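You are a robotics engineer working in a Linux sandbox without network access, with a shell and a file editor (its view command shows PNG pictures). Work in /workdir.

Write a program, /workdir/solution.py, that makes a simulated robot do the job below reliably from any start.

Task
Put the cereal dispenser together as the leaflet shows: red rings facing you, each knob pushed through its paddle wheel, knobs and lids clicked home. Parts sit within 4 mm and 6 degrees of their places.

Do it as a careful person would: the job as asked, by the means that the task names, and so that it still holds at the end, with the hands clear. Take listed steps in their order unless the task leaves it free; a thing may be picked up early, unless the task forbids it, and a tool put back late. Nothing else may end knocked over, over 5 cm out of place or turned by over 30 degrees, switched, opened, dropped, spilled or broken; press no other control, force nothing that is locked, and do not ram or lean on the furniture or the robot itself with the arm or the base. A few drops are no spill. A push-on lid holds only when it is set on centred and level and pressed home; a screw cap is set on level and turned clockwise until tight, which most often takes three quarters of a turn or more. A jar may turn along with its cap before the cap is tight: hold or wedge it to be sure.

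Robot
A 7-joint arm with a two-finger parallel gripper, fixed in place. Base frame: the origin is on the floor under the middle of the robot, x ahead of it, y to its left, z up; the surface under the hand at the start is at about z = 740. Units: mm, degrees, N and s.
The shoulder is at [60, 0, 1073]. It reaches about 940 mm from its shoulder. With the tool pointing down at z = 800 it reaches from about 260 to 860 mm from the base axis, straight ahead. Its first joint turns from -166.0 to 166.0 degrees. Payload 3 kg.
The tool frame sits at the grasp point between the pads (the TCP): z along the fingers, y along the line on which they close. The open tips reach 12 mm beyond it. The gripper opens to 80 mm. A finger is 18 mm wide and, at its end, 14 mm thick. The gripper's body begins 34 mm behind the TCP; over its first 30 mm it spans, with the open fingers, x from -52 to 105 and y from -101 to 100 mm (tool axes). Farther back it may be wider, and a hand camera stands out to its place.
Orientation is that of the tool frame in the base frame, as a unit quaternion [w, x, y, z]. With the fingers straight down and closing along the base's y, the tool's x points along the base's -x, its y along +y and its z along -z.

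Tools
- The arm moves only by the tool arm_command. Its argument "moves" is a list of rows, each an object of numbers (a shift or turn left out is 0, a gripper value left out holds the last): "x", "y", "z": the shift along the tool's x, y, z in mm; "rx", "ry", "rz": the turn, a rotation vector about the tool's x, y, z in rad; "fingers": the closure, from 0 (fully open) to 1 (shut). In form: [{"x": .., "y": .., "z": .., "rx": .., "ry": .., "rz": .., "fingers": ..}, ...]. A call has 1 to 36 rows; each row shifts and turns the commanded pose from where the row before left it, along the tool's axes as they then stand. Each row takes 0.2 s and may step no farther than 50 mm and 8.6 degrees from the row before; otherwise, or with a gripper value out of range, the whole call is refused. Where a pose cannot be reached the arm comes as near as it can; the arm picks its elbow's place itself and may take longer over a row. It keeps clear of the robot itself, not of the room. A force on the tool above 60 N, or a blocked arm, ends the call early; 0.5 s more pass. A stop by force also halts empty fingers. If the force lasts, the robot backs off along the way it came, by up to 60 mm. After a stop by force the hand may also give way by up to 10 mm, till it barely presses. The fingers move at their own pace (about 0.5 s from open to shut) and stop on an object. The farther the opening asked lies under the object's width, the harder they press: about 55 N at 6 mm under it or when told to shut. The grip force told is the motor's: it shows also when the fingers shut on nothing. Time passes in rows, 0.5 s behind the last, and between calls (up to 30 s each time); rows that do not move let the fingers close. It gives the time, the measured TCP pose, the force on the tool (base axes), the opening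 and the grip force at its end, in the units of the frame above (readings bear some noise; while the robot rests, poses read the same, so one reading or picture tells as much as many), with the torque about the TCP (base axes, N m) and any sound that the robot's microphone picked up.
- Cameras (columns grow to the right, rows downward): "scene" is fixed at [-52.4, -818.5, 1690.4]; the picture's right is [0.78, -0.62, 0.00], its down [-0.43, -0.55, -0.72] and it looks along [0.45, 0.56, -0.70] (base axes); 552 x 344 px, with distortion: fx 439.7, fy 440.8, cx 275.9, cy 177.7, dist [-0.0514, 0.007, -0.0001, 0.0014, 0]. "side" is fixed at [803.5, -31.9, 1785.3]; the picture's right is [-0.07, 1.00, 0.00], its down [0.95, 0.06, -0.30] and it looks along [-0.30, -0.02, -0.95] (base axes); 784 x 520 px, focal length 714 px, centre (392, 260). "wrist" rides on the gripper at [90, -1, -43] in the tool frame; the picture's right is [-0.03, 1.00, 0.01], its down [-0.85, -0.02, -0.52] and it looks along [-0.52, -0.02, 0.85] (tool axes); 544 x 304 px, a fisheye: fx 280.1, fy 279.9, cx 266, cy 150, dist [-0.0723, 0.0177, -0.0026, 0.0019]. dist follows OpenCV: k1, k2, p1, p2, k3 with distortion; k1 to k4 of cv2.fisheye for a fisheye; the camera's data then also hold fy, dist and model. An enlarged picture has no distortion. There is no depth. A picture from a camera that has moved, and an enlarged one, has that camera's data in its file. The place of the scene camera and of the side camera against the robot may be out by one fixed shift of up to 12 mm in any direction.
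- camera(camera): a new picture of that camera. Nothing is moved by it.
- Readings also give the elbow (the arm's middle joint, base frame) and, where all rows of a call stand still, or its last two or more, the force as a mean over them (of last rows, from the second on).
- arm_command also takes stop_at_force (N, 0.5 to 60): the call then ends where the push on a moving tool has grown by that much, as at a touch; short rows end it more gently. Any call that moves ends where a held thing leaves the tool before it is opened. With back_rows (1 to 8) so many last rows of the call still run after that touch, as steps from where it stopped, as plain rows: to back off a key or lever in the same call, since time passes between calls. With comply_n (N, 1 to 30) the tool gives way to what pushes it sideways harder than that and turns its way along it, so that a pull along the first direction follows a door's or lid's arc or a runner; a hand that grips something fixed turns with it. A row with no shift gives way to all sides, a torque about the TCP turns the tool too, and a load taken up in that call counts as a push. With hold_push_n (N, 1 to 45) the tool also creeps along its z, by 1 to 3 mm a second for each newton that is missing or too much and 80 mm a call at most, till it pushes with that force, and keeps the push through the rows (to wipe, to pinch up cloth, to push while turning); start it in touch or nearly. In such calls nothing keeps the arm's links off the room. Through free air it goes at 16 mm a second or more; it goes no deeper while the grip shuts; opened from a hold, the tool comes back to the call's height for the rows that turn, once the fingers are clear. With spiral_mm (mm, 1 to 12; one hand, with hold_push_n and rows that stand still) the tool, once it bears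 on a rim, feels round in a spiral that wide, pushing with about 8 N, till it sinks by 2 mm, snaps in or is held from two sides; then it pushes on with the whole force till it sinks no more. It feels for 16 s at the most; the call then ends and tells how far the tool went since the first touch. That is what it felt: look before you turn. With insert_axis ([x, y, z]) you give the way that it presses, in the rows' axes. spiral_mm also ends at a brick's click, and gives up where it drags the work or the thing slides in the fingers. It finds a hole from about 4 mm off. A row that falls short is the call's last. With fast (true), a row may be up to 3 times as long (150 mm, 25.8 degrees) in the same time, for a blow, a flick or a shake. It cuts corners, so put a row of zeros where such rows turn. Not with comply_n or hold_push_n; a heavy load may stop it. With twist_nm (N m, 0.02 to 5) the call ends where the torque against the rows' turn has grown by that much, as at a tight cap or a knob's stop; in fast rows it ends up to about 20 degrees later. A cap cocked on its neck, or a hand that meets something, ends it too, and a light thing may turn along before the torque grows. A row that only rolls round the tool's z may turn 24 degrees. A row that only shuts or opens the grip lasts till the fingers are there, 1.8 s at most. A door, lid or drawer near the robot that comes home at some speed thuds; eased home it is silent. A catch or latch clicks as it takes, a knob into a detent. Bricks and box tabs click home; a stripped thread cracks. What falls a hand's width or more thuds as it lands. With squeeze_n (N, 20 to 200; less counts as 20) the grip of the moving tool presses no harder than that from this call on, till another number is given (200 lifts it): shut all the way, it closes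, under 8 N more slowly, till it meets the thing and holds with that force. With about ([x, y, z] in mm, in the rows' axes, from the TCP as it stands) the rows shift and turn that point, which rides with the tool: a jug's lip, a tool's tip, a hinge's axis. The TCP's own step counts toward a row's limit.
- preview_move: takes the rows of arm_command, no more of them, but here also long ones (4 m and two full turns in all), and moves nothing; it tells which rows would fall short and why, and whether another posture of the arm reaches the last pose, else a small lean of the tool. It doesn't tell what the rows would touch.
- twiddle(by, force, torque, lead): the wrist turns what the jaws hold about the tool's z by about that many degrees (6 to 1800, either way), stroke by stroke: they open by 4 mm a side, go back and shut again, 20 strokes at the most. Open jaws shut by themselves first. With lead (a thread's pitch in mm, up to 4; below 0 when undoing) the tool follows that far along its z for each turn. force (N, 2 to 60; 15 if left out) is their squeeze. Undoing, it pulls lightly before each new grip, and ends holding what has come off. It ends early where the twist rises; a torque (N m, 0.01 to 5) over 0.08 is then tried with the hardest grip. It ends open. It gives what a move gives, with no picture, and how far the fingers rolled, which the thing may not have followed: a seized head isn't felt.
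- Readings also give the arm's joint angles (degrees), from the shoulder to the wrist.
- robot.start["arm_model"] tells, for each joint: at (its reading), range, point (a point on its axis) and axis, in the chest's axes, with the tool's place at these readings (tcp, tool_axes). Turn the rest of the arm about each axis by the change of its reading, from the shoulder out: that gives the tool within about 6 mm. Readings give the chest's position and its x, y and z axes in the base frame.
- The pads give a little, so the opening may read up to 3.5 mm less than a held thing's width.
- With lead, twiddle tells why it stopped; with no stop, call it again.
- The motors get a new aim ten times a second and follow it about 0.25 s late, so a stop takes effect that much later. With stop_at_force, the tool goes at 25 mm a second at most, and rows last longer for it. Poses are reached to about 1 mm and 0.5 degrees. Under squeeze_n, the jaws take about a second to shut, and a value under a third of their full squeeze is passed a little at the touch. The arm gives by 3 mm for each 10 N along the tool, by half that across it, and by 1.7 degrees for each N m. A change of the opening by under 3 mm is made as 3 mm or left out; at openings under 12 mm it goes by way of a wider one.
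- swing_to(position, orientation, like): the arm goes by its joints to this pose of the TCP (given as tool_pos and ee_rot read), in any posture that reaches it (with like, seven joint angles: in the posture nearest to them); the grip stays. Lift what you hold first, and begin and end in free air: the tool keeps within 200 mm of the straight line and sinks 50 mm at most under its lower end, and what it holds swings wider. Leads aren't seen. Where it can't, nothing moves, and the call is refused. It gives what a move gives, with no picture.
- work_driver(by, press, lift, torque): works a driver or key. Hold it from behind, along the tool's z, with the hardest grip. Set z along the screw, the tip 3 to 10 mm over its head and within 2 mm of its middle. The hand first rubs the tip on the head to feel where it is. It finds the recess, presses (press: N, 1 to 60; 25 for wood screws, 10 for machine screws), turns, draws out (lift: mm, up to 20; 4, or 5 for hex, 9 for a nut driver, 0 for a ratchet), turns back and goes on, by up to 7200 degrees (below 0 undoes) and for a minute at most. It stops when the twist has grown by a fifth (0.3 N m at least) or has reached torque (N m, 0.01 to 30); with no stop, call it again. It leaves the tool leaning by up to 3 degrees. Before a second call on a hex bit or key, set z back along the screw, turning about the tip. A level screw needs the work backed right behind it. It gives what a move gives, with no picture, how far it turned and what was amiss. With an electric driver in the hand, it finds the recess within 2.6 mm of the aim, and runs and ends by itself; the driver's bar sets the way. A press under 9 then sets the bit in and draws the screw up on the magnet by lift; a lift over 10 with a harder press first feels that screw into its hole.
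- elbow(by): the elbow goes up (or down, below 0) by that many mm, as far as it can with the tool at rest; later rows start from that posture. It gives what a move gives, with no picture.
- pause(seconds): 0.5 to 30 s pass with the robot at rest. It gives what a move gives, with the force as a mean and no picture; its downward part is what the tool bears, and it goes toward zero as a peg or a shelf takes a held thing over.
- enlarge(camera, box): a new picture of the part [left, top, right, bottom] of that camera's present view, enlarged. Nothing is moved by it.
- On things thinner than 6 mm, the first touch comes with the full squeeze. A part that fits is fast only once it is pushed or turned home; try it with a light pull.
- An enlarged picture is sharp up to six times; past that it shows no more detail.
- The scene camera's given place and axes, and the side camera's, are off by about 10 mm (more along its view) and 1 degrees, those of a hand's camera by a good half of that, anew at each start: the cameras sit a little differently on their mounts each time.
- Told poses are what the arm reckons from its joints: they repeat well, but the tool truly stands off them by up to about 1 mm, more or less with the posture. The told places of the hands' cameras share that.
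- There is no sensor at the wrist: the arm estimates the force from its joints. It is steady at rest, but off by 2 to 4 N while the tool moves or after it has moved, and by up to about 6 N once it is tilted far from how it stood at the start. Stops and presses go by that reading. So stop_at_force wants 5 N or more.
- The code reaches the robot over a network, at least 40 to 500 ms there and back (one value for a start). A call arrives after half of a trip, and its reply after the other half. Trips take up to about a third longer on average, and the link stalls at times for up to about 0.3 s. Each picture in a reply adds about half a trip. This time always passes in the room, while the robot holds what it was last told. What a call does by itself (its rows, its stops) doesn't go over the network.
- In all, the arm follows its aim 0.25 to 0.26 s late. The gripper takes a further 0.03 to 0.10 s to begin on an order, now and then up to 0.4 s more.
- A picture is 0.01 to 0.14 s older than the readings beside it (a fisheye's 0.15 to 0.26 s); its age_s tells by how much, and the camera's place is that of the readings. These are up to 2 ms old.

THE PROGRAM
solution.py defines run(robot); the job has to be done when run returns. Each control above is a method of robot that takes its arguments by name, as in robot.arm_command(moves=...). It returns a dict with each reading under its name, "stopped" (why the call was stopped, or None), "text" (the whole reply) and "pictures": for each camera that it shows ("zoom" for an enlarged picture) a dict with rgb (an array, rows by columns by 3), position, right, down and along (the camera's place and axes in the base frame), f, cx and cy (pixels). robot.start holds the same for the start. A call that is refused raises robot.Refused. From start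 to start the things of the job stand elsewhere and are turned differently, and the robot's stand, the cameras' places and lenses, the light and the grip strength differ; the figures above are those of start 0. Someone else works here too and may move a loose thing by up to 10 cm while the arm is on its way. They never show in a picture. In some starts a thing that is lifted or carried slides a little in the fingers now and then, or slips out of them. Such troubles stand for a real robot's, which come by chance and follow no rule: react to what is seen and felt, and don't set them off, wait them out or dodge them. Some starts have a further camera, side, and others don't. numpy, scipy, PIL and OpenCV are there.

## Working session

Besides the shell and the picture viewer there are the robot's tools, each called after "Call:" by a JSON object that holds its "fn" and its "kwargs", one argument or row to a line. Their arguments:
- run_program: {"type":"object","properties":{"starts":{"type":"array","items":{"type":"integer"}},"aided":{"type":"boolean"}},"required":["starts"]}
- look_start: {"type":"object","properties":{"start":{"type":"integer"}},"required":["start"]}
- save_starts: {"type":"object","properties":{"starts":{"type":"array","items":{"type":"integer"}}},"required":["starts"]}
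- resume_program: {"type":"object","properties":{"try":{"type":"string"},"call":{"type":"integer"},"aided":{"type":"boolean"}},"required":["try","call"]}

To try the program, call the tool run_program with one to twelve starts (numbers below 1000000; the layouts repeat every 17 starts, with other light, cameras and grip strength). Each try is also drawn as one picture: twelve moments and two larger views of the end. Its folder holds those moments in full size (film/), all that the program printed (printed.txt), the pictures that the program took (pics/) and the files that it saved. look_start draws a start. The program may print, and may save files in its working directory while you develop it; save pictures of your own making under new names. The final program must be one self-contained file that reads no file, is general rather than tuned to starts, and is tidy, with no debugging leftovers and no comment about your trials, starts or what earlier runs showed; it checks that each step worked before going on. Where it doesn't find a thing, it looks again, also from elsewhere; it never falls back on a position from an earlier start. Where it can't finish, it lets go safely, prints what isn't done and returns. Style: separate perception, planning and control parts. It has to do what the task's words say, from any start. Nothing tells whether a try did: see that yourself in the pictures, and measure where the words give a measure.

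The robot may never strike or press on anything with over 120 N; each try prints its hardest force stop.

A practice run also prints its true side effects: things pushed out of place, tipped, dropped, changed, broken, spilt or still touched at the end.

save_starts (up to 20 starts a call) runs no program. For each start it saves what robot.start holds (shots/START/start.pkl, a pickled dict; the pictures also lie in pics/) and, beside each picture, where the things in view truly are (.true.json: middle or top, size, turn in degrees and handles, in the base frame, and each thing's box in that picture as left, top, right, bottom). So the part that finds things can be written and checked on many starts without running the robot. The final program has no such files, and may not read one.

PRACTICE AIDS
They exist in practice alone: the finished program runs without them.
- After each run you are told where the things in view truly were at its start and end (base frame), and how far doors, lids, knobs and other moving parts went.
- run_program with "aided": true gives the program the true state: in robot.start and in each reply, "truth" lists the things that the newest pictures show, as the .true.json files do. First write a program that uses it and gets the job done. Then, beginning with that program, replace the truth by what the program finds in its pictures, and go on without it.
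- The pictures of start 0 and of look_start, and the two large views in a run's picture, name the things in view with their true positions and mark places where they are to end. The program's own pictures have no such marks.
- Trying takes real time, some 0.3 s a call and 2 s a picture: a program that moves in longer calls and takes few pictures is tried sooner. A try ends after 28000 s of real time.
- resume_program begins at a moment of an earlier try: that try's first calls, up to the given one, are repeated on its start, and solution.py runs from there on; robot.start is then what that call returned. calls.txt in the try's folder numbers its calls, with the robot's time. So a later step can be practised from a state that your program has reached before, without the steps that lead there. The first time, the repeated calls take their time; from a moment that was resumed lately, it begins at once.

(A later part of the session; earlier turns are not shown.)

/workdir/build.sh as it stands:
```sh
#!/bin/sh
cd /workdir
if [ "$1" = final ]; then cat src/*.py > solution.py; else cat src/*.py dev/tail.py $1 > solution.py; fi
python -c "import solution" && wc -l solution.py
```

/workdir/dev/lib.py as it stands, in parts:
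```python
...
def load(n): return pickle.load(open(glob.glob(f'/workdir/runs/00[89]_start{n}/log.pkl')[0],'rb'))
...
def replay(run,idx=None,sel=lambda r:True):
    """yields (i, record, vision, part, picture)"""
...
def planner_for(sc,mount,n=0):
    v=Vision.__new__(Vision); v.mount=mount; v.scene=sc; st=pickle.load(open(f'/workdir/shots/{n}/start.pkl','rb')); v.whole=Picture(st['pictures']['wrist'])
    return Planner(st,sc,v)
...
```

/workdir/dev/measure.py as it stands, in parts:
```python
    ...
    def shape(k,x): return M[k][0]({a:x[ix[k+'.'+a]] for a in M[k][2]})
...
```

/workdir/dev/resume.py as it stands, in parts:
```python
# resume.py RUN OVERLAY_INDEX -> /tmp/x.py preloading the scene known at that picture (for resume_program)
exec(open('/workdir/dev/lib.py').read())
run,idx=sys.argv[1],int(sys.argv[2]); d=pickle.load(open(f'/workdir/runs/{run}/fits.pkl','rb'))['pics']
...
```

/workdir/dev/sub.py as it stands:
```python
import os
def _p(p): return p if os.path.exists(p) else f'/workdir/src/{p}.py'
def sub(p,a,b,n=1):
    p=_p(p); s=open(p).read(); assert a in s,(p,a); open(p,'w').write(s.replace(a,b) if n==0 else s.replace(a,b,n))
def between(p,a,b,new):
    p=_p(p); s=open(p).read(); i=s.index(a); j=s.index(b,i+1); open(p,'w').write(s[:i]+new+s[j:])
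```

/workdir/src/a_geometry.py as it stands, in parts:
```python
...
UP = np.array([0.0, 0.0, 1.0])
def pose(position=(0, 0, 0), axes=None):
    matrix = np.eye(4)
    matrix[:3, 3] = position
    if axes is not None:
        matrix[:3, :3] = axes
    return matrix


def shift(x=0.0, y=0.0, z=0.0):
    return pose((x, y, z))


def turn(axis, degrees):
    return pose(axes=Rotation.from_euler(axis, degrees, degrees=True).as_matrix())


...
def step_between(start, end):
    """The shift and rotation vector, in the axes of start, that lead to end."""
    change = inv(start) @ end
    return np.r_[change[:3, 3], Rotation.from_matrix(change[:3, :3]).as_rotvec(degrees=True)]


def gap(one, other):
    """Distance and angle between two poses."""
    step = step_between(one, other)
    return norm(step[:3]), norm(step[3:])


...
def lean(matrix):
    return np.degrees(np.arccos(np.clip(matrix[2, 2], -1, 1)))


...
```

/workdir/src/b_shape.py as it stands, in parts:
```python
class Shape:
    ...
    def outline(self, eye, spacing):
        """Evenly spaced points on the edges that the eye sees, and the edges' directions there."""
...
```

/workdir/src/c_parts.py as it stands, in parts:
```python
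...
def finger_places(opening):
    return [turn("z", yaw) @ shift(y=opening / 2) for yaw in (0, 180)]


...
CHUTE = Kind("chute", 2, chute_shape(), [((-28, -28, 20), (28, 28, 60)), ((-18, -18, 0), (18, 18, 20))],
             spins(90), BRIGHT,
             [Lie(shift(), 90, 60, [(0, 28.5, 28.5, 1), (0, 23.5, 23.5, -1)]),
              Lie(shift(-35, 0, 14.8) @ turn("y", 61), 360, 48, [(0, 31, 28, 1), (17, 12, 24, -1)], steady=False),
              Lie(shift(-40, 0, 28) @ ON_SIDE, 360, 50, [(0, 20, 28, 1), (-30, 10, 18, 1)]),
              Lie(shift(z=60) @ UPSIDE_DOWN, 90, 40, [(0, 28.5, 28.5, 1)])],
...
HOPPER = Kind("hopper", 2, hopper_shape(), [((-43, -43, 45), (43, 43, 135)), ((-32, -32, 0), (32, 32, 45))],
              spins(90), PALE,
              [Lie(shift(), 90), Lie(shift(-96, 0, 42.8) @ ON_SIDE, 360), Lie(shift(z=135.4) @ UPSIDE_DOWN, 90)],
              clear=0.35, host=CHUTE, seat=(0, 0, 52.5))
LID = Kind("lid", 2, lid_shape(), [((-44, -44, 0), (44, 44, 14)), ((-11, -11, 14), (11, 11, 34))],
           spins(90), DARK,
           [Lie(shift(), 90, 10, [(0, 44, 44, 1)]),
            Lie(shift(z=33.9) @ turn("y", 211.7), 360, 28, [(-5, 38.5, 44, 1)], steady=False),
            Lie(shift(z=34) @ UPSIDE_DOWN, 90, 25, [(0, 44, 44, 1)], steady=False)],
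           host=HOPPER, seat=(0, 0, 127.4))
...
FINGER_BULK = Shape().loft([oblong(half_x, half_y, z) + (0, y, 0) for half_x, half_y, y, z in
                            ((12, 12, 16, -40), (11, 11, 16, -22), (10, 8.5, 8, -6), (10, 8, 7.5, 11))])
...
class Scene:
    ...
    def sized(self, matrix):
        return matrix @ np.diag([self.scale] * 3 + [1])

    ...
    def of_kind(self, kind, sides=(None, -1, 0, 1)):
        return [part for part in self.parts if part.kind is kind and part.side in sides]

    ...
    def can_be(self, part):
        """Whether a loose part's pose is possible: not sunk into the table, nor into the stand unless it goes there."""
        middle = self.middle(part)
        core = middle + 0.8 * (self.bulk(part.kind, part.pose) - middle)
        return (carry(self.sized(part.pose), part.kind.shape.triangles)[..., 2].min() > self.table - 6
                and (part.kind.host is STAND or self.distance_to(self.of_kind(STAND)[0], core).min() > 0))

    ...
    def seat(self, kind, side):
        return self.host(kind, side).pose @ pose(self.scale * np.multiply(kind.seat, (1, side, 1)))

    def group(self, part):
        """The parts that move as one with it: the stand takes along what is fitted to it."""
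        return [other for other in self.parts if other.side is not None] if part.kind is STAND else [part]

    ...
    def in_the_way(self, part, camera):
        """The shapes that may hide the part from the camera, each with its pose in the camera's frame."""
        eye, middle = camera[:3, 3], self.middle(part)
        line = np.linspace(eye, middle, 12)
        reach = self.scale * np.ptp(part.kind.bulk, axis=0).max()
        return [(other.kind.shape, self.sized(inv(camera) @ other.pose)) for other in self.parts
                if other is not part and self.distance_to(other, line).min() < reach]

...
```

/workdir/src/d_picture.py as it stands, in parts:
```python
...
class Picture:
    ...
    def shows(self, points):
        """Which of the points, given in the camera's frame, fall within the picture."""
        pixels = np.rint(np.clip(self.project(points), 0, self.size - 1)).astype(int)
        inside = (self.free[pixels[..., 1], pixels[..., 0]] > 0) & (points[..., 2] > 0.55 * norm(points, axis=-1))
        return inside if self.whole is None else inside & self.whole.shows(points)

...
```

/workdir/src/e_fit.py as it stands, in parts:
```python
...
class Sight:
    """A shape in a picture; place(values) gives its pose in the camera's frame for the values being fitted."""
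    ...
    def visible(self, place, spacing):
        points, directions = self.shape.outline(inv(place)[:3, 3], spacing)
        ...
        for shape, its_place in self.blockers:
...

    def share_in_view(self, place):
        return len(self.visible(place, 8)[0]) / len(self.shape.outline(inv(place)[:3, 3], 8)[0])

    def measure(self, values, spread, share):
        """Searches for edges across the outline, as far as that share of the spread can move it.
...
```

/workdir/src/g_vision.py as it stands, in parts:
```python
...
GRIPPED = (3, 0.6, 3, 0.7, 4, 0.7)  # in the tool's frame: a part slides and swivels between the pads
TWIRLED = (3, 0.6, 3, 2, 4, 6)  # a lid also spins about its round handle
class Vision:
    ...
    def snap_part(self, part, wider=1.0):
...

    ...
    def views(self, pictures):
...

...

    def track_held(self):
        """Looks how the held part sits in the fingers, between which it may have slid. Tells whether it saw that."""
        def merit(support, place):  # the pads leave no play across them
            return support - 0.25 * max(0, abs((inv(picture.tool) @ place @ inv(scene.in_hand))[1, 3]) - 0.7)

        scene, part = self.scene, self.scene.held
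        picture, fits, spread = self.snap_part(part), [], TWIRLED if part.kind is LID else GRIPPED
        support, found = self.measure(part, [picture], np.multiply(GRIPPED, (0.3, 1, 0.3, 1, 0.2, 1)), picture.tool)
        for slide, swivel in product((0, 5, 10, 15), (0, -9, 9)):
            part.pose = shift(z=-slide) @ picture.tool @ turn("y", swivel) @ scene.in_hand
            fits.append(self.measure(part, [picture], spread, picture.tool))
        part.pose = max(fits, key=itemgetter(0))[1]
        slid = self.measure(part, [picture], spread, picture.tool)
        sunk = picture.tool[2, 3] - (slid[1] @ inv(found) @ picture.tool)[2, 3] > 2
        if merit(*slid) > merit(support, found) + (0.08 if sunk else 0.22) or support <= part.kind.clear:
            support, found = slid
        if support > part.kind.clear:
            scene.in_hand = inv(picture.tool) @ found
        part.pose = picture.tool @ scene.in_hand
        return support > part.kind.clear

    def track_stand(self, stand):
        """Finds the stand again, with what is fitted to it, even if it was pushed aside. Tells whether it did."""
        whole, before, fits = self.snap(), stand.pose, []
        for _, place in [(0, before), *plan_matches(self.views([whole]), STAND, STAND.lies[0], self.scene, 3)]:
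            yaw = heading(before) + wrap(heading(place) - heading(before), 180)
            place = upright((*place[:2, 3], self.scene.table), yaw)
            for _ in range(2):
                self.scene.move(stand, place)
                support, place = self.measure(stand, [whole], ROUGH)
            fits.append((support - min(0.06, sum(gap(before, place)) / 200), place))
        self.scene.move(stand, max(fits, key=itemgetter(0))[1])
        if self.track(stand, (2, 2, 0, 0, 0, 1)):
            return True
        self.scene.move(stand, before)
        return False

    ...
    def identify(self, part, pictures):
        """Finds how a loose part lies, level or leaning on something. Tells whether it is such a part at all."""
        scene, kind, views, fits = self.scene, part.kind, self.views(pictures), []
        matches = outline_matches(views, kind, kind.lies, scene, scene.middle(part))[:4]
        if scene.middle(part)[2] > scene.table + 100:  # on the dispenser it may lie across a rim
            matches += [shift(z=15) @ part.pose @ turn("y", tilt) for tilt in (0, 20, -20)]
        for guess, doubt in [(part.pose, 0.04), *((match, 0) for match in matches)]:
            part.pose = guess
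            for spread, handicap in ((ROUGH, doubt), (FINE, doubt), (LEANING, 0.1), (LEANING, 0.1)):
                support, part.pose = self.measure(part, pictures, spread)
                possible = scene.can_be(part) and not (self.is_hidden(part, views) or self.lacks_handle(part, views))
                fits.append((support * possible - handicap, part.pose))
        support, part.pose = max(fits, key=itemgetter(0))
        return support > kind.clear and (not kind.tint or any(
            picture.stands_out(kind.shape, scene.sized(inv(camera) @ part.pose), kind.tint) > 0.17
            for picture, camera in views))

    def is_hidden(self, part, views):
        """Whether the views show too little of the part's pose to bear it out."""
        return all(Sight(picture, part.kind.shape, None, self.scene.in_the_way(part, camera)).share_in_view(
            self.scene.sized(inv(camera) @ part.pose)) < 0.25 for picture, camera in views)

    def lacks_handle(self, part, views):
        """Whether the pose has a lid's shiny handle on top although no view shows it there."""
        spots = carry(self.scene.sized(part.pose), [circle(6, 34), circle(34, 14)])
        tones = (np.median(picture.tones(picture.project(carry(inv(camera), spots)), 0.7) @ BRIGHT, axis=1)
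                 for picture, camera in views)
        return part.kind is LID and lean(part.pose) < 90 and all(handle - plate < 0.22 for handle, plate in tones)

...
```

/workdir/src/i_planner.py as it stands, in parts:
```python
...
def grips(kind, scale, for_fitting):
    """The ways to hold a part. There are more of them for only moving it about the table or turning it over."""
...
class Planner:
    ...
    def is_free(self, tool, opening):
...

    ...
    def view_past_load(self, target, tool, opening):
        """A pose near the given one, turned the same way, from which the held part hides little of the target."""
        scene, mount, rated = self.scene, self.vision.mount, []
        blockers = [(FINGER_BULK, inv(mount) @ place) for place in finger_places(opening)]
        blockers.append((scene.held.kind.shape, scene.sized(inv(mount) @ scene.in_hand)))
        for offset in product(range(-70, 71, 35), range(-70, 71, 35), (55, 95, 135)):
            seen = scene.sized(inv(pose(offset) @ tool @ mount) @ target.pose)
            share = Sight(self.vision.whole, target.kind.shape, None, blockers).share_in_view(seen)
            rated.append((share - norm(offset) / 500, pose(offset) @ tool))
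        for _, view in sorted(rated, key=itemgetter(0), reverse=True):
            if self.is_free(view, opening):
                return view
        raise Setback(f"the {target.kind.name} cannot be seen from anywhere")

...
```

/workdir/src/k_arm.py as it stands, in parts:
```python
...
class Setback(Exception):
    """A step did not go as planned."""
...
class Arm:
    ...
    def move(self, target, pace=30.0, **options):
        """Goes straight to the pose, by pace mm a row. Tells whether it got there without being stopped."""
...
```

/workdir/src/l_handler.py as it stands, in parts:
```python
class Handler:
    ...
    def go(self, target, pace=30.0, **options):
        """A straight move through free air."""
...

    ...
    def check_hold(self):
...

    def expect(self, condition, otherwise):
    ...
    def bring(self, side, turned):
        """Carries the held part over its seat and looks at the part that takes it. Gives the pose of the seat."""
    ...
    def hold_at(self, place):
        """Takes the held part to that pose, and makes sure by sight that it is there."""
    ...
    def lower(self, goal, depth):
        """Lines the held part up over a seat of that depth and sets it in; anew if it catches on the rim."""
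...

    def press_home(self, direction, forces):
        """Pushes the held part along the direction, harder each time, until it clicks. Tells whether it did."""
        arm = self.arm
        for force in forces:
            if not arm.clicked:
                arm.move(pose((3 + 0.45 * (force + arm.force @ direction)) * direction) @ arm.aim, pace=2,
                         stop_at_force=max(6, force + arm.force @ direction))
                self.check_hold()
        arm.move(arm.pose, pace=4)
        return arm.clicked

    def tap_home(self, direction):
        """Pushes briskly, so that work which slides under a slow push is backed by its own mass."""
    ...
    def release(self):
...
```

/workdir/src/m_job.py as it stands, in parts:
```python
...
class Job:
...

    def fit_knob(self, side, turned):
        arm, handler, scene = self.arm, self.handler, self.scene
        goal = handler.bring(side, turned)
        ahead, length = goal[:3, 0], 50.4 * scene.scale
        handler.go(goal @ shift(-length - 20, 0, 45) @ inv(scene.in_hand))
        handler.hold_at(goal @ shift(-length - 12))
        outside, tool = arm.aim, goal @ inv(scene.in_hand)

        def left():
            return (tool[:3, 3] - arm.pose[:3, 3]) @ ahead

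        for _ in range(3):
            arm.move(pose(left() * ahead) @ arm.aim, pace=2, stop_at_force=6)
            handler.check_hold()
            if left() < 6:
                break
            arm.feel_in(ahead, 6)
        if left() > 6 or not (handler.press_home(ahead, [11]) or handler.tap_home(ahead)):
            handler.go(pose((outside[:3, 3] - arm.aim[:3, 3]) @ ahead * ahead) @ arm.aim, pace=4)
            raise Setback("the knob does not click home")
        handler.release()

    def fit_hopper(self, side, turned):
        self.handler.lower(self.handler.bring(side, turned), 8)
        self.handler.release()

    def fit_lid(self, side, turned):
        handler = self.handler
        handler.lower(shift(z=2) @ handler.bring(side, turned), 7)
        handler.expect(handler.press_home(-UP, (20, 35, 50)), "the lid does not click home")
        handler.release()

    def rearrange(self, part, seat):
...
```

View /tmp/m.png

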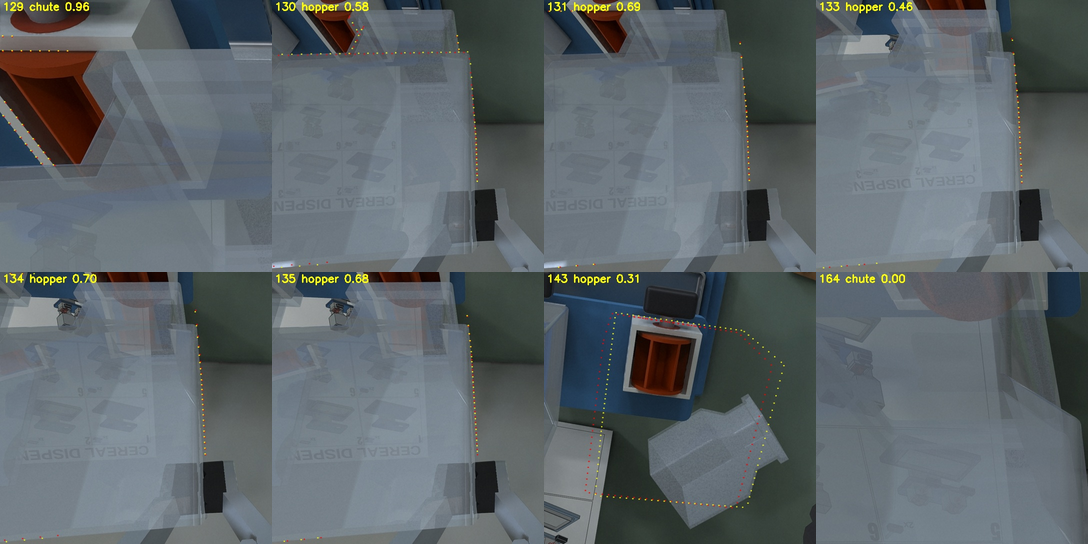

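```bash
cd /workdir && cat > /tmp/t1.py <<'E'
exec(open('/workdir/dev/lib.py').read())
for i,r,v,part,p in replay('055_start144',[130,131,133,134,135,164,177,190,209,210]):
    sc=v.scene; cam=p.tool@v.mount
    S=Sight(p,part.kind.shape,None,sc.in_the_way(part,cam)); pl=sc.sized(inv(cam)@r['found'])
    print(i,part.kind.name,round(r['sup'],2),len(S.visible(pl,8)[0]),round(S.share_in_view(pl),2),'tool lean',round(180-lean(p.tool)),'cam z-tool z',round(cam[2,3]-p.tool[2,3]), np.round(p.tool[:3,3]))
for g in grips(HOPPER,sc.scale,True)[:9]:
    pic=v.whole; pl=sc.sized(inv(v.mount)@inv(g.tool))
    print(round(180-lean(g.tool)),np.round(g.tool[:3,3]),'eye',np.round(inv(pl)[:3,3]),len(Sight(pic,HOPPER.shape,None,[]).visible(pl,8)[0]))
E
python /tmp/t1.py; sed -n 1,101p src/b_shape.py | sed -n '38,101p'
```

```text
130 hopper 0.58 26 0.45 tool lean 24 cam z-tool z 9 [ 507.  398. 1078.]
131 hopper 0.69 16 0.28 tool lean 24 cam z-tool z 9 [ 507.  398. 1078.]
133 hopper 0.46 13 0.22 tool lean 36 cam z-tool z -10 [ 547.  329. 1047.]
134 hopper 0.7 14 0.24 tool lean 38 cam z-tool z -14 [ 546.  328. 1038.]
135 hopper 0.68 14 0.23 tool lean 38 cam z-tool z -14 [ 546.  328. 1038.]
164 chute 0.0 0 0.0 tool lean 45 cam z-tool z -25 [ 538.  327. 1078.]
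177 chute 0.0 0 0.0 tool lean 45 cam z-tool z -24 [ 539.  327. 1077.]
190 chute 0.0 0 0.0 tool lean 45 cam z-tool z -24 [ 539.  327. 1076.]
209 chute 0.91 6 0.09 tool lean 35 cam z-tool z -8 [ 469.  397. 1077.]
210 hopper 0.49 15 0.27 tool lean 35 cam z-tool z -8 [ 469.  397. 1077.]
0 [  0. -44. 125.] eye [-75. -37. 160.] 31
13 [ -6. -44. 130.] eye [-89. -37. 146.] 37
13 [  6. -44. 130.] eye [-58. -37. 180.] 27
24 [-12. -44. 133.] eye [-97. -37. 133.] 30
24 [ 12. -44. 133.] eye [-40. -37. 195.] 20
35 [-15. -44. 133.] eye [-100.  -37.  117.] 24
35 [ 15. -44. 133.] eye [-23. -37. 203.] 23
45 [-15. -44. 133.] eye [-97. -37. 102.] 19
45 [ 15. -44. 133.] eye [ -9. -37. 208.] 24
        self.edges, self.sharp = self.edges[:0], self.sharp[:0]
        return self

    def _add(self, edges, sharp):
        self.edges = np.concatenate([self.edges, edges])
        self.sharp = np.concatenate([self.sharp, sharp])

    def outline(self, eye, spacing):
        """Evenly spaced points on the edges that the eye sees, and the edges' directions there."""
        facing = np.einsum("ij,ikj->ik", eye - self.edges[:, 0], self.edges[:, 2:]) > 0
        shown = self.edges[(facing[:, 0] != facing[:, 1]) | self.sharp & facing.any(1)]
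        spans = shown[:, 1] - shown[:, 0]
        lengths = norm(np.cross(spans, unit(shown[:, 0] - eye)), axis=1)
        ends = np.cumsum(lengths)
        spots = np.arange(spacing / 2, ends[-1] if len(ends) else 0, spacing)
        which = np.searchsorted(ends, spots)
        points = shown[which, 1] - ((ends[which] - spots) / lengths[which])[:, None] * spans[which]
        seen = ~self.hides(eye, points)
        return points[seen], unit(spans[which])[seen]

    def hides(self, eye, points):
        """Which of the points lie behind the body."""
        faces = self.triangles - eye
        faces = faces[np.linalg.det(faces) < -1e-6]
        if not len(faces) or not len(points):
            return np.zeros(len(points), bool)
        shares = (inv(faces.transpose(0, 2, 1)).reshape(-1, 3) @ (points - eye).T).reshape(len(faces), 3, -1)
        return ((shares.min(1) > -1e-9) & (shares.sum(1) > 1.002)).any(0)


def oblong(half_x, half_y, z, corner=0.0):
    """A level rectangle, with round corners if a radius is given."""
    signs = np.array([(1, 1), (-1, 1), (-1, -1), (1, -1)])
    angles = np.radians(90 * np.arange(4)[:, None] + (np.linspace(0, 90, 4) if corner else [0]))
    arcs = corner * np.stack([np.cos(angles), np.sin(angles)], -1)
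    points = (signs[:, None] * (half_x - corner, half_y - corner) + arcs).reshape(-1, 2)
    return np.c_[points, np.full(len(points), z)]


def circle(radius, z, sides=32):
    angles = np.arange(sides) * 2 * np.pi / sides
    return np.c_[radius * np.cos(angles), radius * np.sin(angles), np.full(sides, z)]


def squares(*profile):
    return [oblong(half, half, z) for half, z in profile]


def circles(*profile):
    return [circle(radius, z) for radius, z in profile]


def slab(half_x, half_y, bottom, top, corner=0.0):
    return [oblong(half_x, half_y, z, corner) for z in (bottom, top)]


def pillow(half_x, half_y, bottom, top, radius):
    """A box with all its edges rounded."""
    angles = np.radians([2, 30, 60, 90])
    lower = list(zip(radius * (1 - np.sin(angles)), radius * (1 - np.cos(angles))))
    profile = [(inset, bottom + rise) for inset, rise in lower] + [(inset, top - rise) for inset, rise in lower[::-1]]
    return [oblong(half_x - inset, half_y - inset, z, radius - inset) for inset, z in profile]
```

```bash
cd /workdir && sed -n '243,256p;394,415p' runs/055_start144/log.txt | grep -v 'travel\|swing' | sed 's/stopped in row/row/; s/the force on the tool changed.*/force/; s/the tool went since the first touch//' | cut -c1-130; grep -B3 'fit_knob arm_c hold6' runs/055_start148/log.txt | cut -c1-130
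```

```text
    o66 chute sup 0.72 [ 0.3 -0.1  0.1  0.   0.   0. ] at [557. 292. 834.] 10.1
    o67 wing knob* sup 0.74 [-0.5 -0.1  1.   0.  -0.3 -0. ] at [540.6 353.9 938.3] 10.4
    o68 wing knob* sup 0.75 [-0.6 -0.1  1.1  0.  -0.5 -0. ] at [540.6 353.9 938.2] 10.4
  320 t540 install/fit_knob arm_c  [437.9, 270.9, 935.5] F [-0.7, -0.4, -1.3] w 44.1  
  321 t542 hold_at/creep arm_c stop8 [446.6, 272.4, 891.0] F [-1.2, -2.3, -2.1] w 44.1  
    o69 wing knob* sup 0.74 [-0.  -0.  -0.  -0.1 -0.2  0. ] at [443.3 272.  884.5] 10.3
    o70 wing knob* sup 0.74 [-0.1 -0.   0.   0.  -0.1  0. ] at [443.3 272.  884.5] 10.3
  324 t546 hold_at/creep arm_c stop8 [446.4, 272.6, 891.1] F [-1.2, -2.1, -2.1] w 44.1  
  325 t553 install/fit_knob arm_c stop6 [506.8, 283.0, 892.7] F [0.3, -1.1, -1.5] w 43.7  row 32: force
  326 t554 fit_knob/press_home arm_c stop11 [508.8, 283.8, 893.8] F [-3.1, -2.7, 2.3] w 43.7  heard: snap | row 4: force
  327 t555 fit_knob/press_home arm_c  [508.1, 283.4, 893.6] F [-0.9, -2.5, 3.1] w 43.7  
  328 t557 fit_knob/release arm_c  [508.1, 283.4, 893.5] F [1.8, -1.6, -1.7] w 55.8  
  329 t558 install/back_off arm_c  [508.2, 283.5, 932.1] F [0.7, -1.5, -1.7] w 55.8  
  517 t921 fetch/pick arm_c  [301.0, 378.3, 831.8] F [0.5, 0.4, -0.9] w 55.0  
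  518 t924 pick/creep arm_c stop8 [302.2, 378.8, 787.3] F [-0.6, -1.3, -1.2] w 55.0  
    o113 wing knob sup 0.77 [0.3 0.2 0.2 0.  0.  0. ] at [300.3 377.6 741.8] 32.6
  521 t929 fetch/pick arm_c stop8 [302.7, 379.2, 748.3] F [-0.7, -1.0, -0.4] w 55.0  
  522 t931 fetch/pick arm_c  [302.7, 379.2, 748.5] F [-0.6, -0.7, -0.3] w 44.1  
  523 t933 pick/back_off arm_c  [302.5, 379.0, 793.1] F [-0.7, -0.7, -0.9] w 44.1  
    o114 chute sup 0.78 [ 0.4 -0.3  0.8  0.   0.  -0. ] at [599.4 173.1 834.1] 16.0
    o115 wing knob* sup 0.73 [-0.3 -0.1  0.7 -0.3 -0.6 -0.1] at [549.1 229.4 937.9] 16.3
    o116 wing knob* sup 0.74 [-0.4 -0.1  0.7 -0.4 -0.7 -0.1] at [549.  229.4 937.9] 16.3
  529 t943 install/fit_knob arm_c  [483.6, 139.7, 936.2] F [-1.4, -1.7, -0.6] w 44.1  
  530 t946 hold_at/creep arm_c stop8 [491.8, 142.7, 891.7] F [1.0, -1.3, -2.0] w 44.1  
    o117 wing knob* sup 0.73 [-0.  -0.  -0.   0.1 -0.4  0. ] at [488.7 141.8 884.5] 15.9
    o118 wing knob* sup 0.73 [-0.1 -0.   0.   0.1 -0.5  0. ] at [488.7 141.7 884.5] 15.9
  533 t949 hold_at/creep arm_c stop8 [491.7, 142.6, 891.7] F [1.0, -1.4, -2.0] w 44.1  
  534 t956 install/fit_knob arm_c stop6 [554.6, 159.8, 892.5] F [-2.5, -0.6, -2.2] w 44.1  heard: snap | row 33: force
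  535 t958 fit_knob/press_home arm_c  [554.6, 159.8, 892.5] F [-2.6, -0.8, -2.2] w 44.1  
  536 t959 fit_knob/release arm_c  [554.7, 160.1, 893.0] F [0.2, -0.8, -1.1] w 55.0  
  537 t960 install/back_off arm_c  [554.0, 160.4, 932.7] F [0.4, -1.7, 0.4] w 55.0  
    o71 wing knob* sup 0.71 [ 0.1 -0.   3.6  0.  -3.3  0.1] at [567.  -51.6 885.6] 7.0
  328 t489 hold_at/creep arm_c stop8 [568.9, -51.8, 899.6] F [-1.4, -0.9, -0.7] w 39.7  
  329 t492 install/fit_knob arm_c stop6 [584.2, -49.6, 899.5] F [0.2, -0.8, -1.4] w 39.7  stopped in row 10: the force on the tool
  330 t499 install/fit_knob arm_c hold6 spir4 [630.2, -43.2, 900.4] F [-0.1, -0.9, 0.0] w 39.7  the tool went since the first touc
```

```bash
cd /workdir && cat > /tmp/t2.py <<'E'
import glob,re,numpy as np,pickle
np.set_printoptions(precision=1,suppress=True)
rows=[]
P=lambda l:np.array(eval(re.search(r'(\[[^\]]*\]) F',l).group(1)))
for f in sorted(glob.glob('/workdir/runs/05[25]*/log.txt')):
    L=open(f).read().split('\n'); k=None; o=[]
    for l in L:
        if l.startswith('=='): k='knob' in l; dz=0; dt=0; seen=False
        if not k: continue
        if 'fetch/pick arm_c  ' in l: pk=P(l)
        if 'knob sup' in l: zt=float(re.search(r'at \[ *\S+ +\S+ +([\d.]+)',l).group(1))
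        if 'knob* sup' in l: h=float(l.split()[-1]); zk=float(re.search(r'at \[ *\S+ +\S+ +([\d.]+)',l).group(1))
        if 'hold_at/creep' in l: a=P(l)
        if 'fit_knob/release' in l:
            d=P(l)-a; c,s=np.cos(np.radians(h)),np.sin(np.radians(h)); r=[-s*d[0]+c*d[1],d[2],pk[2]-zt,a[2]-zk]; rows.append(r); o.append(np.array(r))
    print(f.split('/')[-2],*o)
print(np.mean(rows,0),np.std(rows,0))
E
python /tmp/t2.py
```

```text
052_start121
052_start124 [0.3 0.  7.  8.9] [0.2 0.1 5.2 6.7]
052_start136 [0.3 1.1 6.5 6. ] [0.6 0.6 5.6 8.2]
052_start137 [0.3 0.4 6.1 6. ] [-0.7  1.5  6.4  6.8]
052_start138 [0.7 0.5 6.3 6.7] [0.4 0.  6.3 6.7]
052_start139 [-0.3 -0.1  7.1  7.7] [0.2 0.2 4.6 5.2]
052_start140 [1.2 1.9 5.8 6.4] [0.3 0.5 5.4 5.8]
052_start141 [-0.1  0.7  4.9  5. ] [0.3 0.7 6.2 6.3]
052_start142 [0.2 0.  7.4 7.8] [-0.9  2.8  6.6 10.5]
052_start143 [1.1 1.8 4.5 4.9] [0.1 0.8 5.9 6.6]
055_start144 [-0.4  2.4  5.9  6.6] [-0.4  1.3  6.7  7.2]
055_start145 [ 0.1 -0.3  6.5  6.7] [0.2 0.6 5.9 6.2]
055_start146 [-0.2  0.8  5.   4.9] [-0.6  0.7  5.2  5.4]
055_start147 [0.  1.8 5.3 5.8] [-0.2  0.8  6.5  6.6]
055_start148 [0.4 0.7 5.8 6.2] [ 1.   0.6  6.9 14. ]
055_start149 [ 0.2 -1.4  5.4  7.5] [0.  0.7 5.2 5.5]
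055_start150 [0.6 0.6 6.6 6.9] [-0.2  0.4  6.6  6.8]
055_start151 [0.1 1.1 7.  7.3] [0.3 0.6 5.7 6. ]
055_start152 [0.6 0.  5.9 5.8] [0.4 0.  5.8 6.7]
055_start153 [-0.   0.   5.2  5.4] [-0.   0.5  7.2  7.7]
[0.2 0.7 6.  6.8] [0.5 0.8 0.7 1.6]
```

```bash
cd /workdir && cat > /tmp/e.py <<'E'
exec(open('/workdir/dev/sub.py').read())
between('m_job','''    def fit_knob(self, side, turned):''','''    def fit_hopper''','''    def fit_knob(self, side, turned):
        """The height of the tip is the least certain, so a knob that does not go in is tried higher and lower."""
        arm, handler, scene = self.arm, self.handler, self.scene
        goal = handler.bring(side, turned)
        ahead, length = goal[:3, 0], 50.4 * scene.scale
        handler.go(goal @ shift(-length - 20, 0, 45) @ inv(scene.in_hand))
        for rise in (0.5, 3, -2):
            handler.hold_at(goal @ shift(-length - 12, 0, rise))
            outside = arm.aim
            if went_in := handler.slide_in(ahead, length + 12):
                handler.press_home(ahead, [11])
                handler.tap_home(ahead)
            if arm.clicked:
                handler.release()
                return
            handler.go(pose((outside[:3, 3] - arm.aim[:3, 3]) @ ahead * ahead) @ arm.aim, pace=4)
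            handler.expect(not went_in, "the knob does not click home")
        raise Setback("the knob does not go through its wheel")

''')
sub('l_handler','''    def press_home(self, direction, forces):
        """Pushes the held part along the direction, harder each time, until it clicks. Tells whether it did."""
''','''    def slide_in(self, direction, depth):
        """Pushes the held part that far along the direction, too lightly to shift the work. Tells whether it went."""
        arm, end = self.arm, self.arm.aim[:3, 3] @ direction + depth
        for _ in range(2):
            arm.move(pose((end - arm.pose[:3, 3] @ direction) * direction) @ arm.aim, pace=2, stop_at_force=6)
            self.check_hold()
            if arm.pose[:3, 3] @ direction > end - 6:
                return True
        return False

    def press_home(self, direction, forces):
        """Pushes the held part along the direction, harder each time, until it clicks."""
''')
sub('l_handler','''        arm.move(arm.pose, pace=4)
        return arm.clicked

    def tap_home''','''        arm.move(arm.pose, pace=4)

    def tap_home''')
sub('l_handler','''                arm.move(arm.pose, pace=4)
        return arm.clicked
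''','''                arm.move(arm.pose, pace=4)
''')
sub('m_job','''        handler.expect(handler.press_home(-UP, (20, 35, 50)), "the lid does not click home")
''','''        handler.press_home(-UP, (20, 35, 50))
        handler.expect(self.arm.clicked, "the lid does not click home")
''')
sub('e_fit','''        return len(self.visible(place, 8)[0]) / len(self.shape.outline(inv(place)[:3, 3], 8)[0])
''','''        return len(self.visible(place, 4)[0]) / max(1, len(self.shape.outline(inv(place)[:3, 3], 4)[0]))
''')
between('g_vision','''    def track_held(self):''','''    def track_stand''','''    def share_in_view(self, part, place, pictures):
        """How much of the part's outline, at that pose, the best of the pictures shows."""
        return max(Sight(picture, part.kind.shape, None, self.scene.in_the_way(part, camera)).share_in_view(
            self.scene.sized(inv(camera) @ place)) for picture, camera in self.views(pictures))

    def track_held(self):
        """Looks how the held part sits in the fingers, between which it may have slid. Tells whether it saw that."""
        def merit(fitted):
            """A fit counts for less if it rests on fewer edges, or is shifted across the pads, which leave no play."""
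            support, place = fitted
            across = abs((inv(picture.tool) @ place @ inv(scene.in_hand))[1, 3])
            lost = in_view / max(self.share_in_view(part, place, [picture]), 0.01)
            return support / max(1, lost / 1.15) - 0.25 * max(0, across - 0.7)

        scene, part = self.scene, self.scene.held
        picture, fits, spread = self.snap_part(part), [], TWIRLED if part.kind is LID else GRIPPED
        in_view = self.share_in_view(part, part.pose, [picture])
        support, found = self.measure(part, [picture], np.multiply(GRIPPED, (0.3, 1, 0.3, 1, 0.2, 1)), picture.tool)
        for slide, swivel in product((0, 5, 10, 15), (0, -9, 9)):
            part.pose = shift(z=-slide) @ picture.tool @ turn("y", swivel) @ scene.in_hand
            fits.append(self.measure(part, [picture], spread, picture.tool))
        part.pose = max(fits, key=merit)[1]
        slid = self.measure(part, [picture], spread, picture.tool)
        sunk = picture.tool[2, 3] - (slid[1] @ inv(found) @ picture.tool)[2, 3] > 2
        if merit(slid) > merit((support, found)) + (0.08 if sunk else 0.22) or support <= part.kind.clear:
            support, found = slid
        if support > part.kind.clear:
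            scene.in_hand = inv(picture.tool) @ found
        part.pose = picture.tool @ scene.in_hand
        return support > part.kind.clear

''')
between('g_vision','''    def is_hidden(self''','''    def lacks_handle''','')
sub('g_vision','''                possible = scene.can_be(part) and not (self.is_hidden(part, views) or self.lacks_handle(part, views))
''','''                possible = (scene.can_be(part) and self.share_in_view(part, part.pose, pictures) > 0.25
                            and not self.lacks_handle(part, views))
''')
E
python /tmp/e.py && ./build.sh; cat > /tmp/t1.py <<'E'
exec(open('/workdir/dev/lib.py').read())
import os
for f in sorted(glob.glob('/workdir/runs/05[25]*/fits.pkl')+glob.glob('/workdir/runs/040*/fits.pkl')):
    run=f.split('/')[-2]; d=pickle.load(open(f,'rb'))['pics']
    idx=[i for i,r in enumerate(d[:-1]) if r['held'] and r['spread'][0]<2 and d[i+1]['held'] and d[i+1]['sup']>r['sup']+0.06]
    for i,r,v,part,p in replay(run,idx):
        sc=v.scene; sc.held=part; sc.in_hand=h0=inv(p.tool)@part.pose; v.snap_part=lambda part:p
        ok=v.track_held(); new=step_between(np.eye(4),sc.in_hand@inv(h0)); old=step_between(np.eye(4),inv(p.tool)@d[i+1]['found']@inv(h0))
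        print(run[:3],run[9:],i,part.kind.name[:6],round(r['sup'],2),round(d[i+1]['sup'],2),np.round(old[[0,2,4]],1),'same' if np.abs(new-old).max()<1.2 else np.round(new[[0,2,4]],1),'' if ok else 'LOST')
E
python /tmp/t1.py > /tmp/o.txt; grep -c same /tmp/o.txt; grep -v same /tmp/o.txt | head -30; n=$(grep -n '^!! SET' runs/055_start150/log.txt | head -1 | cut -d: -f1); sed -n "$((n-16)),$((n+1))p" runs/055_start150/log.txt | grep -v 'travel\|swing' | sed 's/stopped in row/row/; s/the force on the tool changed.*/force/' | cut -c1-130; grep 'fit_lid/press_home arm_c stop' runs/055_start150/log.txt | cut -c1-110
```

```text
2046 solution.py
14
040 121 85 wing k 0.71 0.8 [ 1.2 -1.5 -2.8] [ 0.1 -0.2 -0.5] 
040 121 156 wing k 0.71 0.79 [ 1.  -0.8 -2.1] [ 0.1  0.2 -0.3] 
040 121 227 wing k 0.7 0.8 [ 0.6 -1.6 -2.7] [-0.4 -0.3 -0.6] 
040 121 268 wing k 0.56 0.7 [0.4 1.2 2.1] [1.  0.1 0.1] 
040 121 298 wing k 0.72 0.81 [ 1.  -1.  -2.3] [ 0.1  0.1 -0.4] 
040 121 369 wing k 0.72 0.8 [ 1.1 -1.2 -2.5] [ 0.1  0.  -0.4] 
040 121 440 wing k 0.72 0.8 [ 0.9 -1.2 -2.5] [-0.1 -0.  -0.5] 
040 124 69 wing k 0.16 0.24 [-3.5 24.5 -5.6] [-0. -0.  0.] LOST
052 139 139 lid 0.75 0.84 [-2.2 -1.2 -0.3] [-0.1  0.1 -0.3] 
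052 142 87 wing k 0.72 0.8 [ 0.3  2.9 -4.2] [ 0.9  2.4 -2.6] 
055 144 130 hopper 0.58 0.69 [ 8.1  4.  12.2] [ 0.2 -0.5  0.2] 
055 144 132 hopper 0.32 0.46 [2.  0.5 1.6] [ 6.1  5.6 12.1] 
055 144 138 hopper 0.29 0.69 [3.  4.  7.7] [1.7 0.8 2.3] 
055 144 210 hopper 0.49 0.58 [0.  1.5 1.9] [ 0.8 -0.2  0.9] 
055 151 30 crumb  0.45 0.51 [-0.6 -2.1 -9.4] [-0.  -0.1 -0.1] 
055 153 106 lid 0.7 0.86 [-2.  -0.7 -3.5] [-0.7  0.6 -2.2] 
    o102 hopper sup 0.46 [ 0.3 -0.   0.1  0.   0.  -0.1] at [797.9  20.7 878.9] 16.5
    o103 lid* sup 0.48 [ 0.9  0.3  0.1 -1.1 -0.9 -0. ] at [ 763.1  -48.5 1055.1] 17.1
    o104 lid* sup 0.50 [ 2.6  0.  -2.4 -0.2 -1.   0.3] at [ 760.7  -48.1 1056.9] 16.4
  478 t719 lower/creep arm_c stop8 [800.2, 19.4, 1063.8] F [-0.7, -1.0, 0.0] w 20.3  
  479 t721 hold_at/creep arm_c stop8 [800.2, 19.1, 1046.1] F [0.2, -1.9, -1.7] w 20.3  
    o105 lid* sup 0.48 [ 0.1  0.1  0.1 -0.2  0.  -0.1] at [ 799.2   20.3 1018.2] 16.7
    o106 lid* sup 0.47 [ 1.7 -0.4 -2.1  1.2  0.2  0.1] at [ 796.6   20.5 1019.8] 16.1
  482 t723 hold_at/creep arm_c stop8 [800.4, 19.4, 1046.1] F [-0.2, -1.8, -0.9] w 20.3  
  483 t724 lower/set_in arm_c  [799.4, 19.2, 1045.2] F [0.2, -0.1, -1.0] w 20.3  
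  484 t726 lower/set_in arm_c stop12 comp3 [799.6, 19.1, 1033.4] F [-0.8, -0.6, 7.3] w 20.3  
  485 t727 fit_lid/press_home arm_c stop13 [800.0, 18.9, 1033.1] F [-1.2, -0.8, 18.3] w 20.3  
  486 t729 fit_lid/press_home arm_c stop17 [800.3, 18.7, 1031.9] F [-2.3, -1.6, 31.9] w 20.3  
  487 t731 fit_lid/press_home arm_c stop18 [800.7, 18.8, 1031.4] F [-1.9, -2.0, 47.2] w 20.3  
  488 t733 fit_lid/press_home arm_c  [801.7, 18.6, 1031.6] F [-1.7, -1.0, 6.8] w 20.3  
!! SETBACK install/fit_lid the lid does not click home
  489 t735 empty_hand/back_off arm_c  [801.6, 18.7, 1070.9] F [-0.1, -0.3, -2.6] w 20.3  
  453 t679 fit_lid/press_home arm_c stop18 [770.2, 123.0, 1025.4] F [0.0, -2.8, 17.4] w 20.0  heard: snap
  485 t727 fit_lid/press_home arm_c stop13 [800.0, 18.9, 1033.1] F [-1.2, -0.8, 18.3] w 20.3  
  486 t729 fit_lid/press_home arm_c stop17 [800.3, 18.7, 1031.9] F [-2.3, -1.6, 31.9] w 20.3  
  487 t731 fit_lid/press_home arm_c stop18 [800.7, 18.8, 1031.4] F [-1.9, -2.0, 47.2] w 20.3  
  538 t820 fit_lid/press_home arm_c stop17 [800.3, 20.1, 1027.8] F [-1.8, -3.1, 15.5] w 20.3  heard: snap
```

```bash
cd /workdir && cat > /tmp/t1.py <<'E'
exec(open('/workdir/dev/lib.py').read())
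import time
for i,r,v,part,p in replay('055_start144',[164,209,129]):
    sc=v.scene; part.side=1; hop=min(sc.of_kind(HOPPER),key=lambda h:norm(h.pose[:3,3]-p.tool[:3,3]) if h.side is None else 1e9)
    g=[g for g in grips(HOPPER,sc.scale,True) if abs(lean(g.tool)-lean(p.tool))<3 and g.tool[0,3]<0 and g.tool[1,3]*(inv(hop.pose)@p.tool)[1,3]>0][0]
    sc.held=hop; sc.in_hand=inv(g.tool); pl=planner_for(sc,v.mount)
    tool=min((sc.seat(HOPPER,1)@s@g.tool for s in HOPPER.spins),key=lambda T:gap(T,p.tool)[1])
    bl=[(FINGER_BULK, inv(v.mount) @ place) for place in finger_places(3)]+[(HOPPER.shape,sc.sized(inv(v.mount)@sc.in_hand))]
    t=time.time(); out=[]
    for off in product(range(-140,141,35),range(-140,141,35),(20,55,95,135)):
        out.append((round(Sight(v.whole,CHUTE.shape,None,bl).share_in_view(sc.sized(inv(pose(off)@tool@v.mount)@part.pose)),2),off))
    out.sort(key=lambda e:-(e[0]-norm(e[1])/500)); print(i,round(time.time()-t,1),[(s,o,bool(pl.is_free(pose(o)@tool,3))) for s,o in out[:6]])
    out.sort(key=lambda e:-(e[0])); print([(s,o,bool(pl.is_free(pose(o)@tool,3))) for s,o in out if max(map(abs,o[:2]))<=70 and o[2]>20][:4])
E
python /tmp/t1.py; sed -n '65p;69p' runs/055_start145/log.txt | cut -c100-420;  sed -n '64,72p' runs/055_start145/log.txt | cut -c1-110
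```

```text
129 0.1 [(1.0, (-105, 70, 20), True), (1.0, (-105, 70, 55), True), (0.91, (-70, 70, 20), True), (1.0, (-105, 105, 20), True), (0.95, (-70, 105, 20), True), (1.0, (-140, 70, 20), True)]
[(0.74, (-70, 70, 55), True), (0.47, (-70, 35, 55), True), (0.47, (-70, 70, 95), True), (0.4, (-35, 70, 55), True)]
164 0.1 [(1.0, (-140, -140, 20), True), (0.91, (-105, -140, 20), True), (0.78, (-105, -105, 20), True), (0.7, (-70, -105, 20), False), (0.77, (-140, -105, 20), True), (0.73, (-70, -140, 20), False)]
[(0.2, (-70, -70, 55), False), (0.03, (-70, -35, 55), False), (0.03, (-70, 70, 55), True), (0.0, (0, 0, 55), True)]
209 0.1 [(1.0, (-70, -105, 20), False), (1.0, (-105, -105, 20), True), (1.0, (-70, -140, 20), False), (1.0, (-105, -105, 55), True), (1.0, (-105, -140, 20), True), (1.0, (-105, -140, 55), True)]
[(0.44, (-70, -70, 55), False), (0.28, (-35, -70, 55), False), (0.22, (-70, -70, 95), False), (0.21, (-70, 70, 55), True)]
  0.8,  0. ]), 'like': array([-16.4, -51.3,  -0.1, 166.6,   1.1,  65.3,  62.8])} it found no way there; nothing moved from [-17.6, -27.3, -0.5, 152.1, -3.6, 67.7, -12.3]
  0.8,  0. ]), 'like': array([-16.4, -51.3,  -0.1, 166.6,   1.1,  65.3,  62.8])} it found no way there; nothing moved from [-17.1, -45.5, 0.0, 163.1, 0.1, 65.8, 44.0]
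   id wing knob True lie 0 lean 0 floor 1
!! REFUSED swing_to {'position': array([ 323.1,  -74.7, 1037.8]), 'orientation': array([-0. ,  0.6,  0.8,  0. 
  113 t180 travel/swing swing  [359.2, -102.1, 1027.4] F [0.8, -1.0, -1.1] w 14.5  
  114 t181 travel/swing swing  [347.0, -92.3, 1033.1] F [1.3, 0.4, -0.3] w 14.5  
  115 t183 travel/swing swing  [334.3, -83.7, 1036.8] F [0.4, -1.0, -1.2] w 14.5  
!! REFUSED swing_to {'position': array([ 323.1,  -74.7, 1037.8]), 'orientation': array([-0. ,  0.6,  0.8,  0. 
  116 t184 travel/swing arm_c  [323.0, -75.2, 1037.4] F [0.4, -0.5, -0.1] w 14.5  
  119 t188 travel/swing swing  [334.1, -179.6, 1018.1] F [1.2, -1.3, 0.1] w 14.5  
    o21 wing knob sup 0.57 [-0.  0.  0.  0.  0.  0.] at [ 345.8 -168.   758.3] 7.9
```

```bash
cd /workdir && python - <<'E'
exec(open('/workdir/dev/sub.py').read())
sub('i_planner','product(range(-70, 71, 35), range(-70, 71, 35), (55, 95, 135))','product(range(-140, 141, 35), range(-140, 141, 35), (55, 95, 135))')
sub('i_planner','share - norm(offset) / 500,','share - (norm(offset) / 260) ** 2,')
E
./build.sh; cp -r src old/src_056
```

```text
2046 solution.py
```

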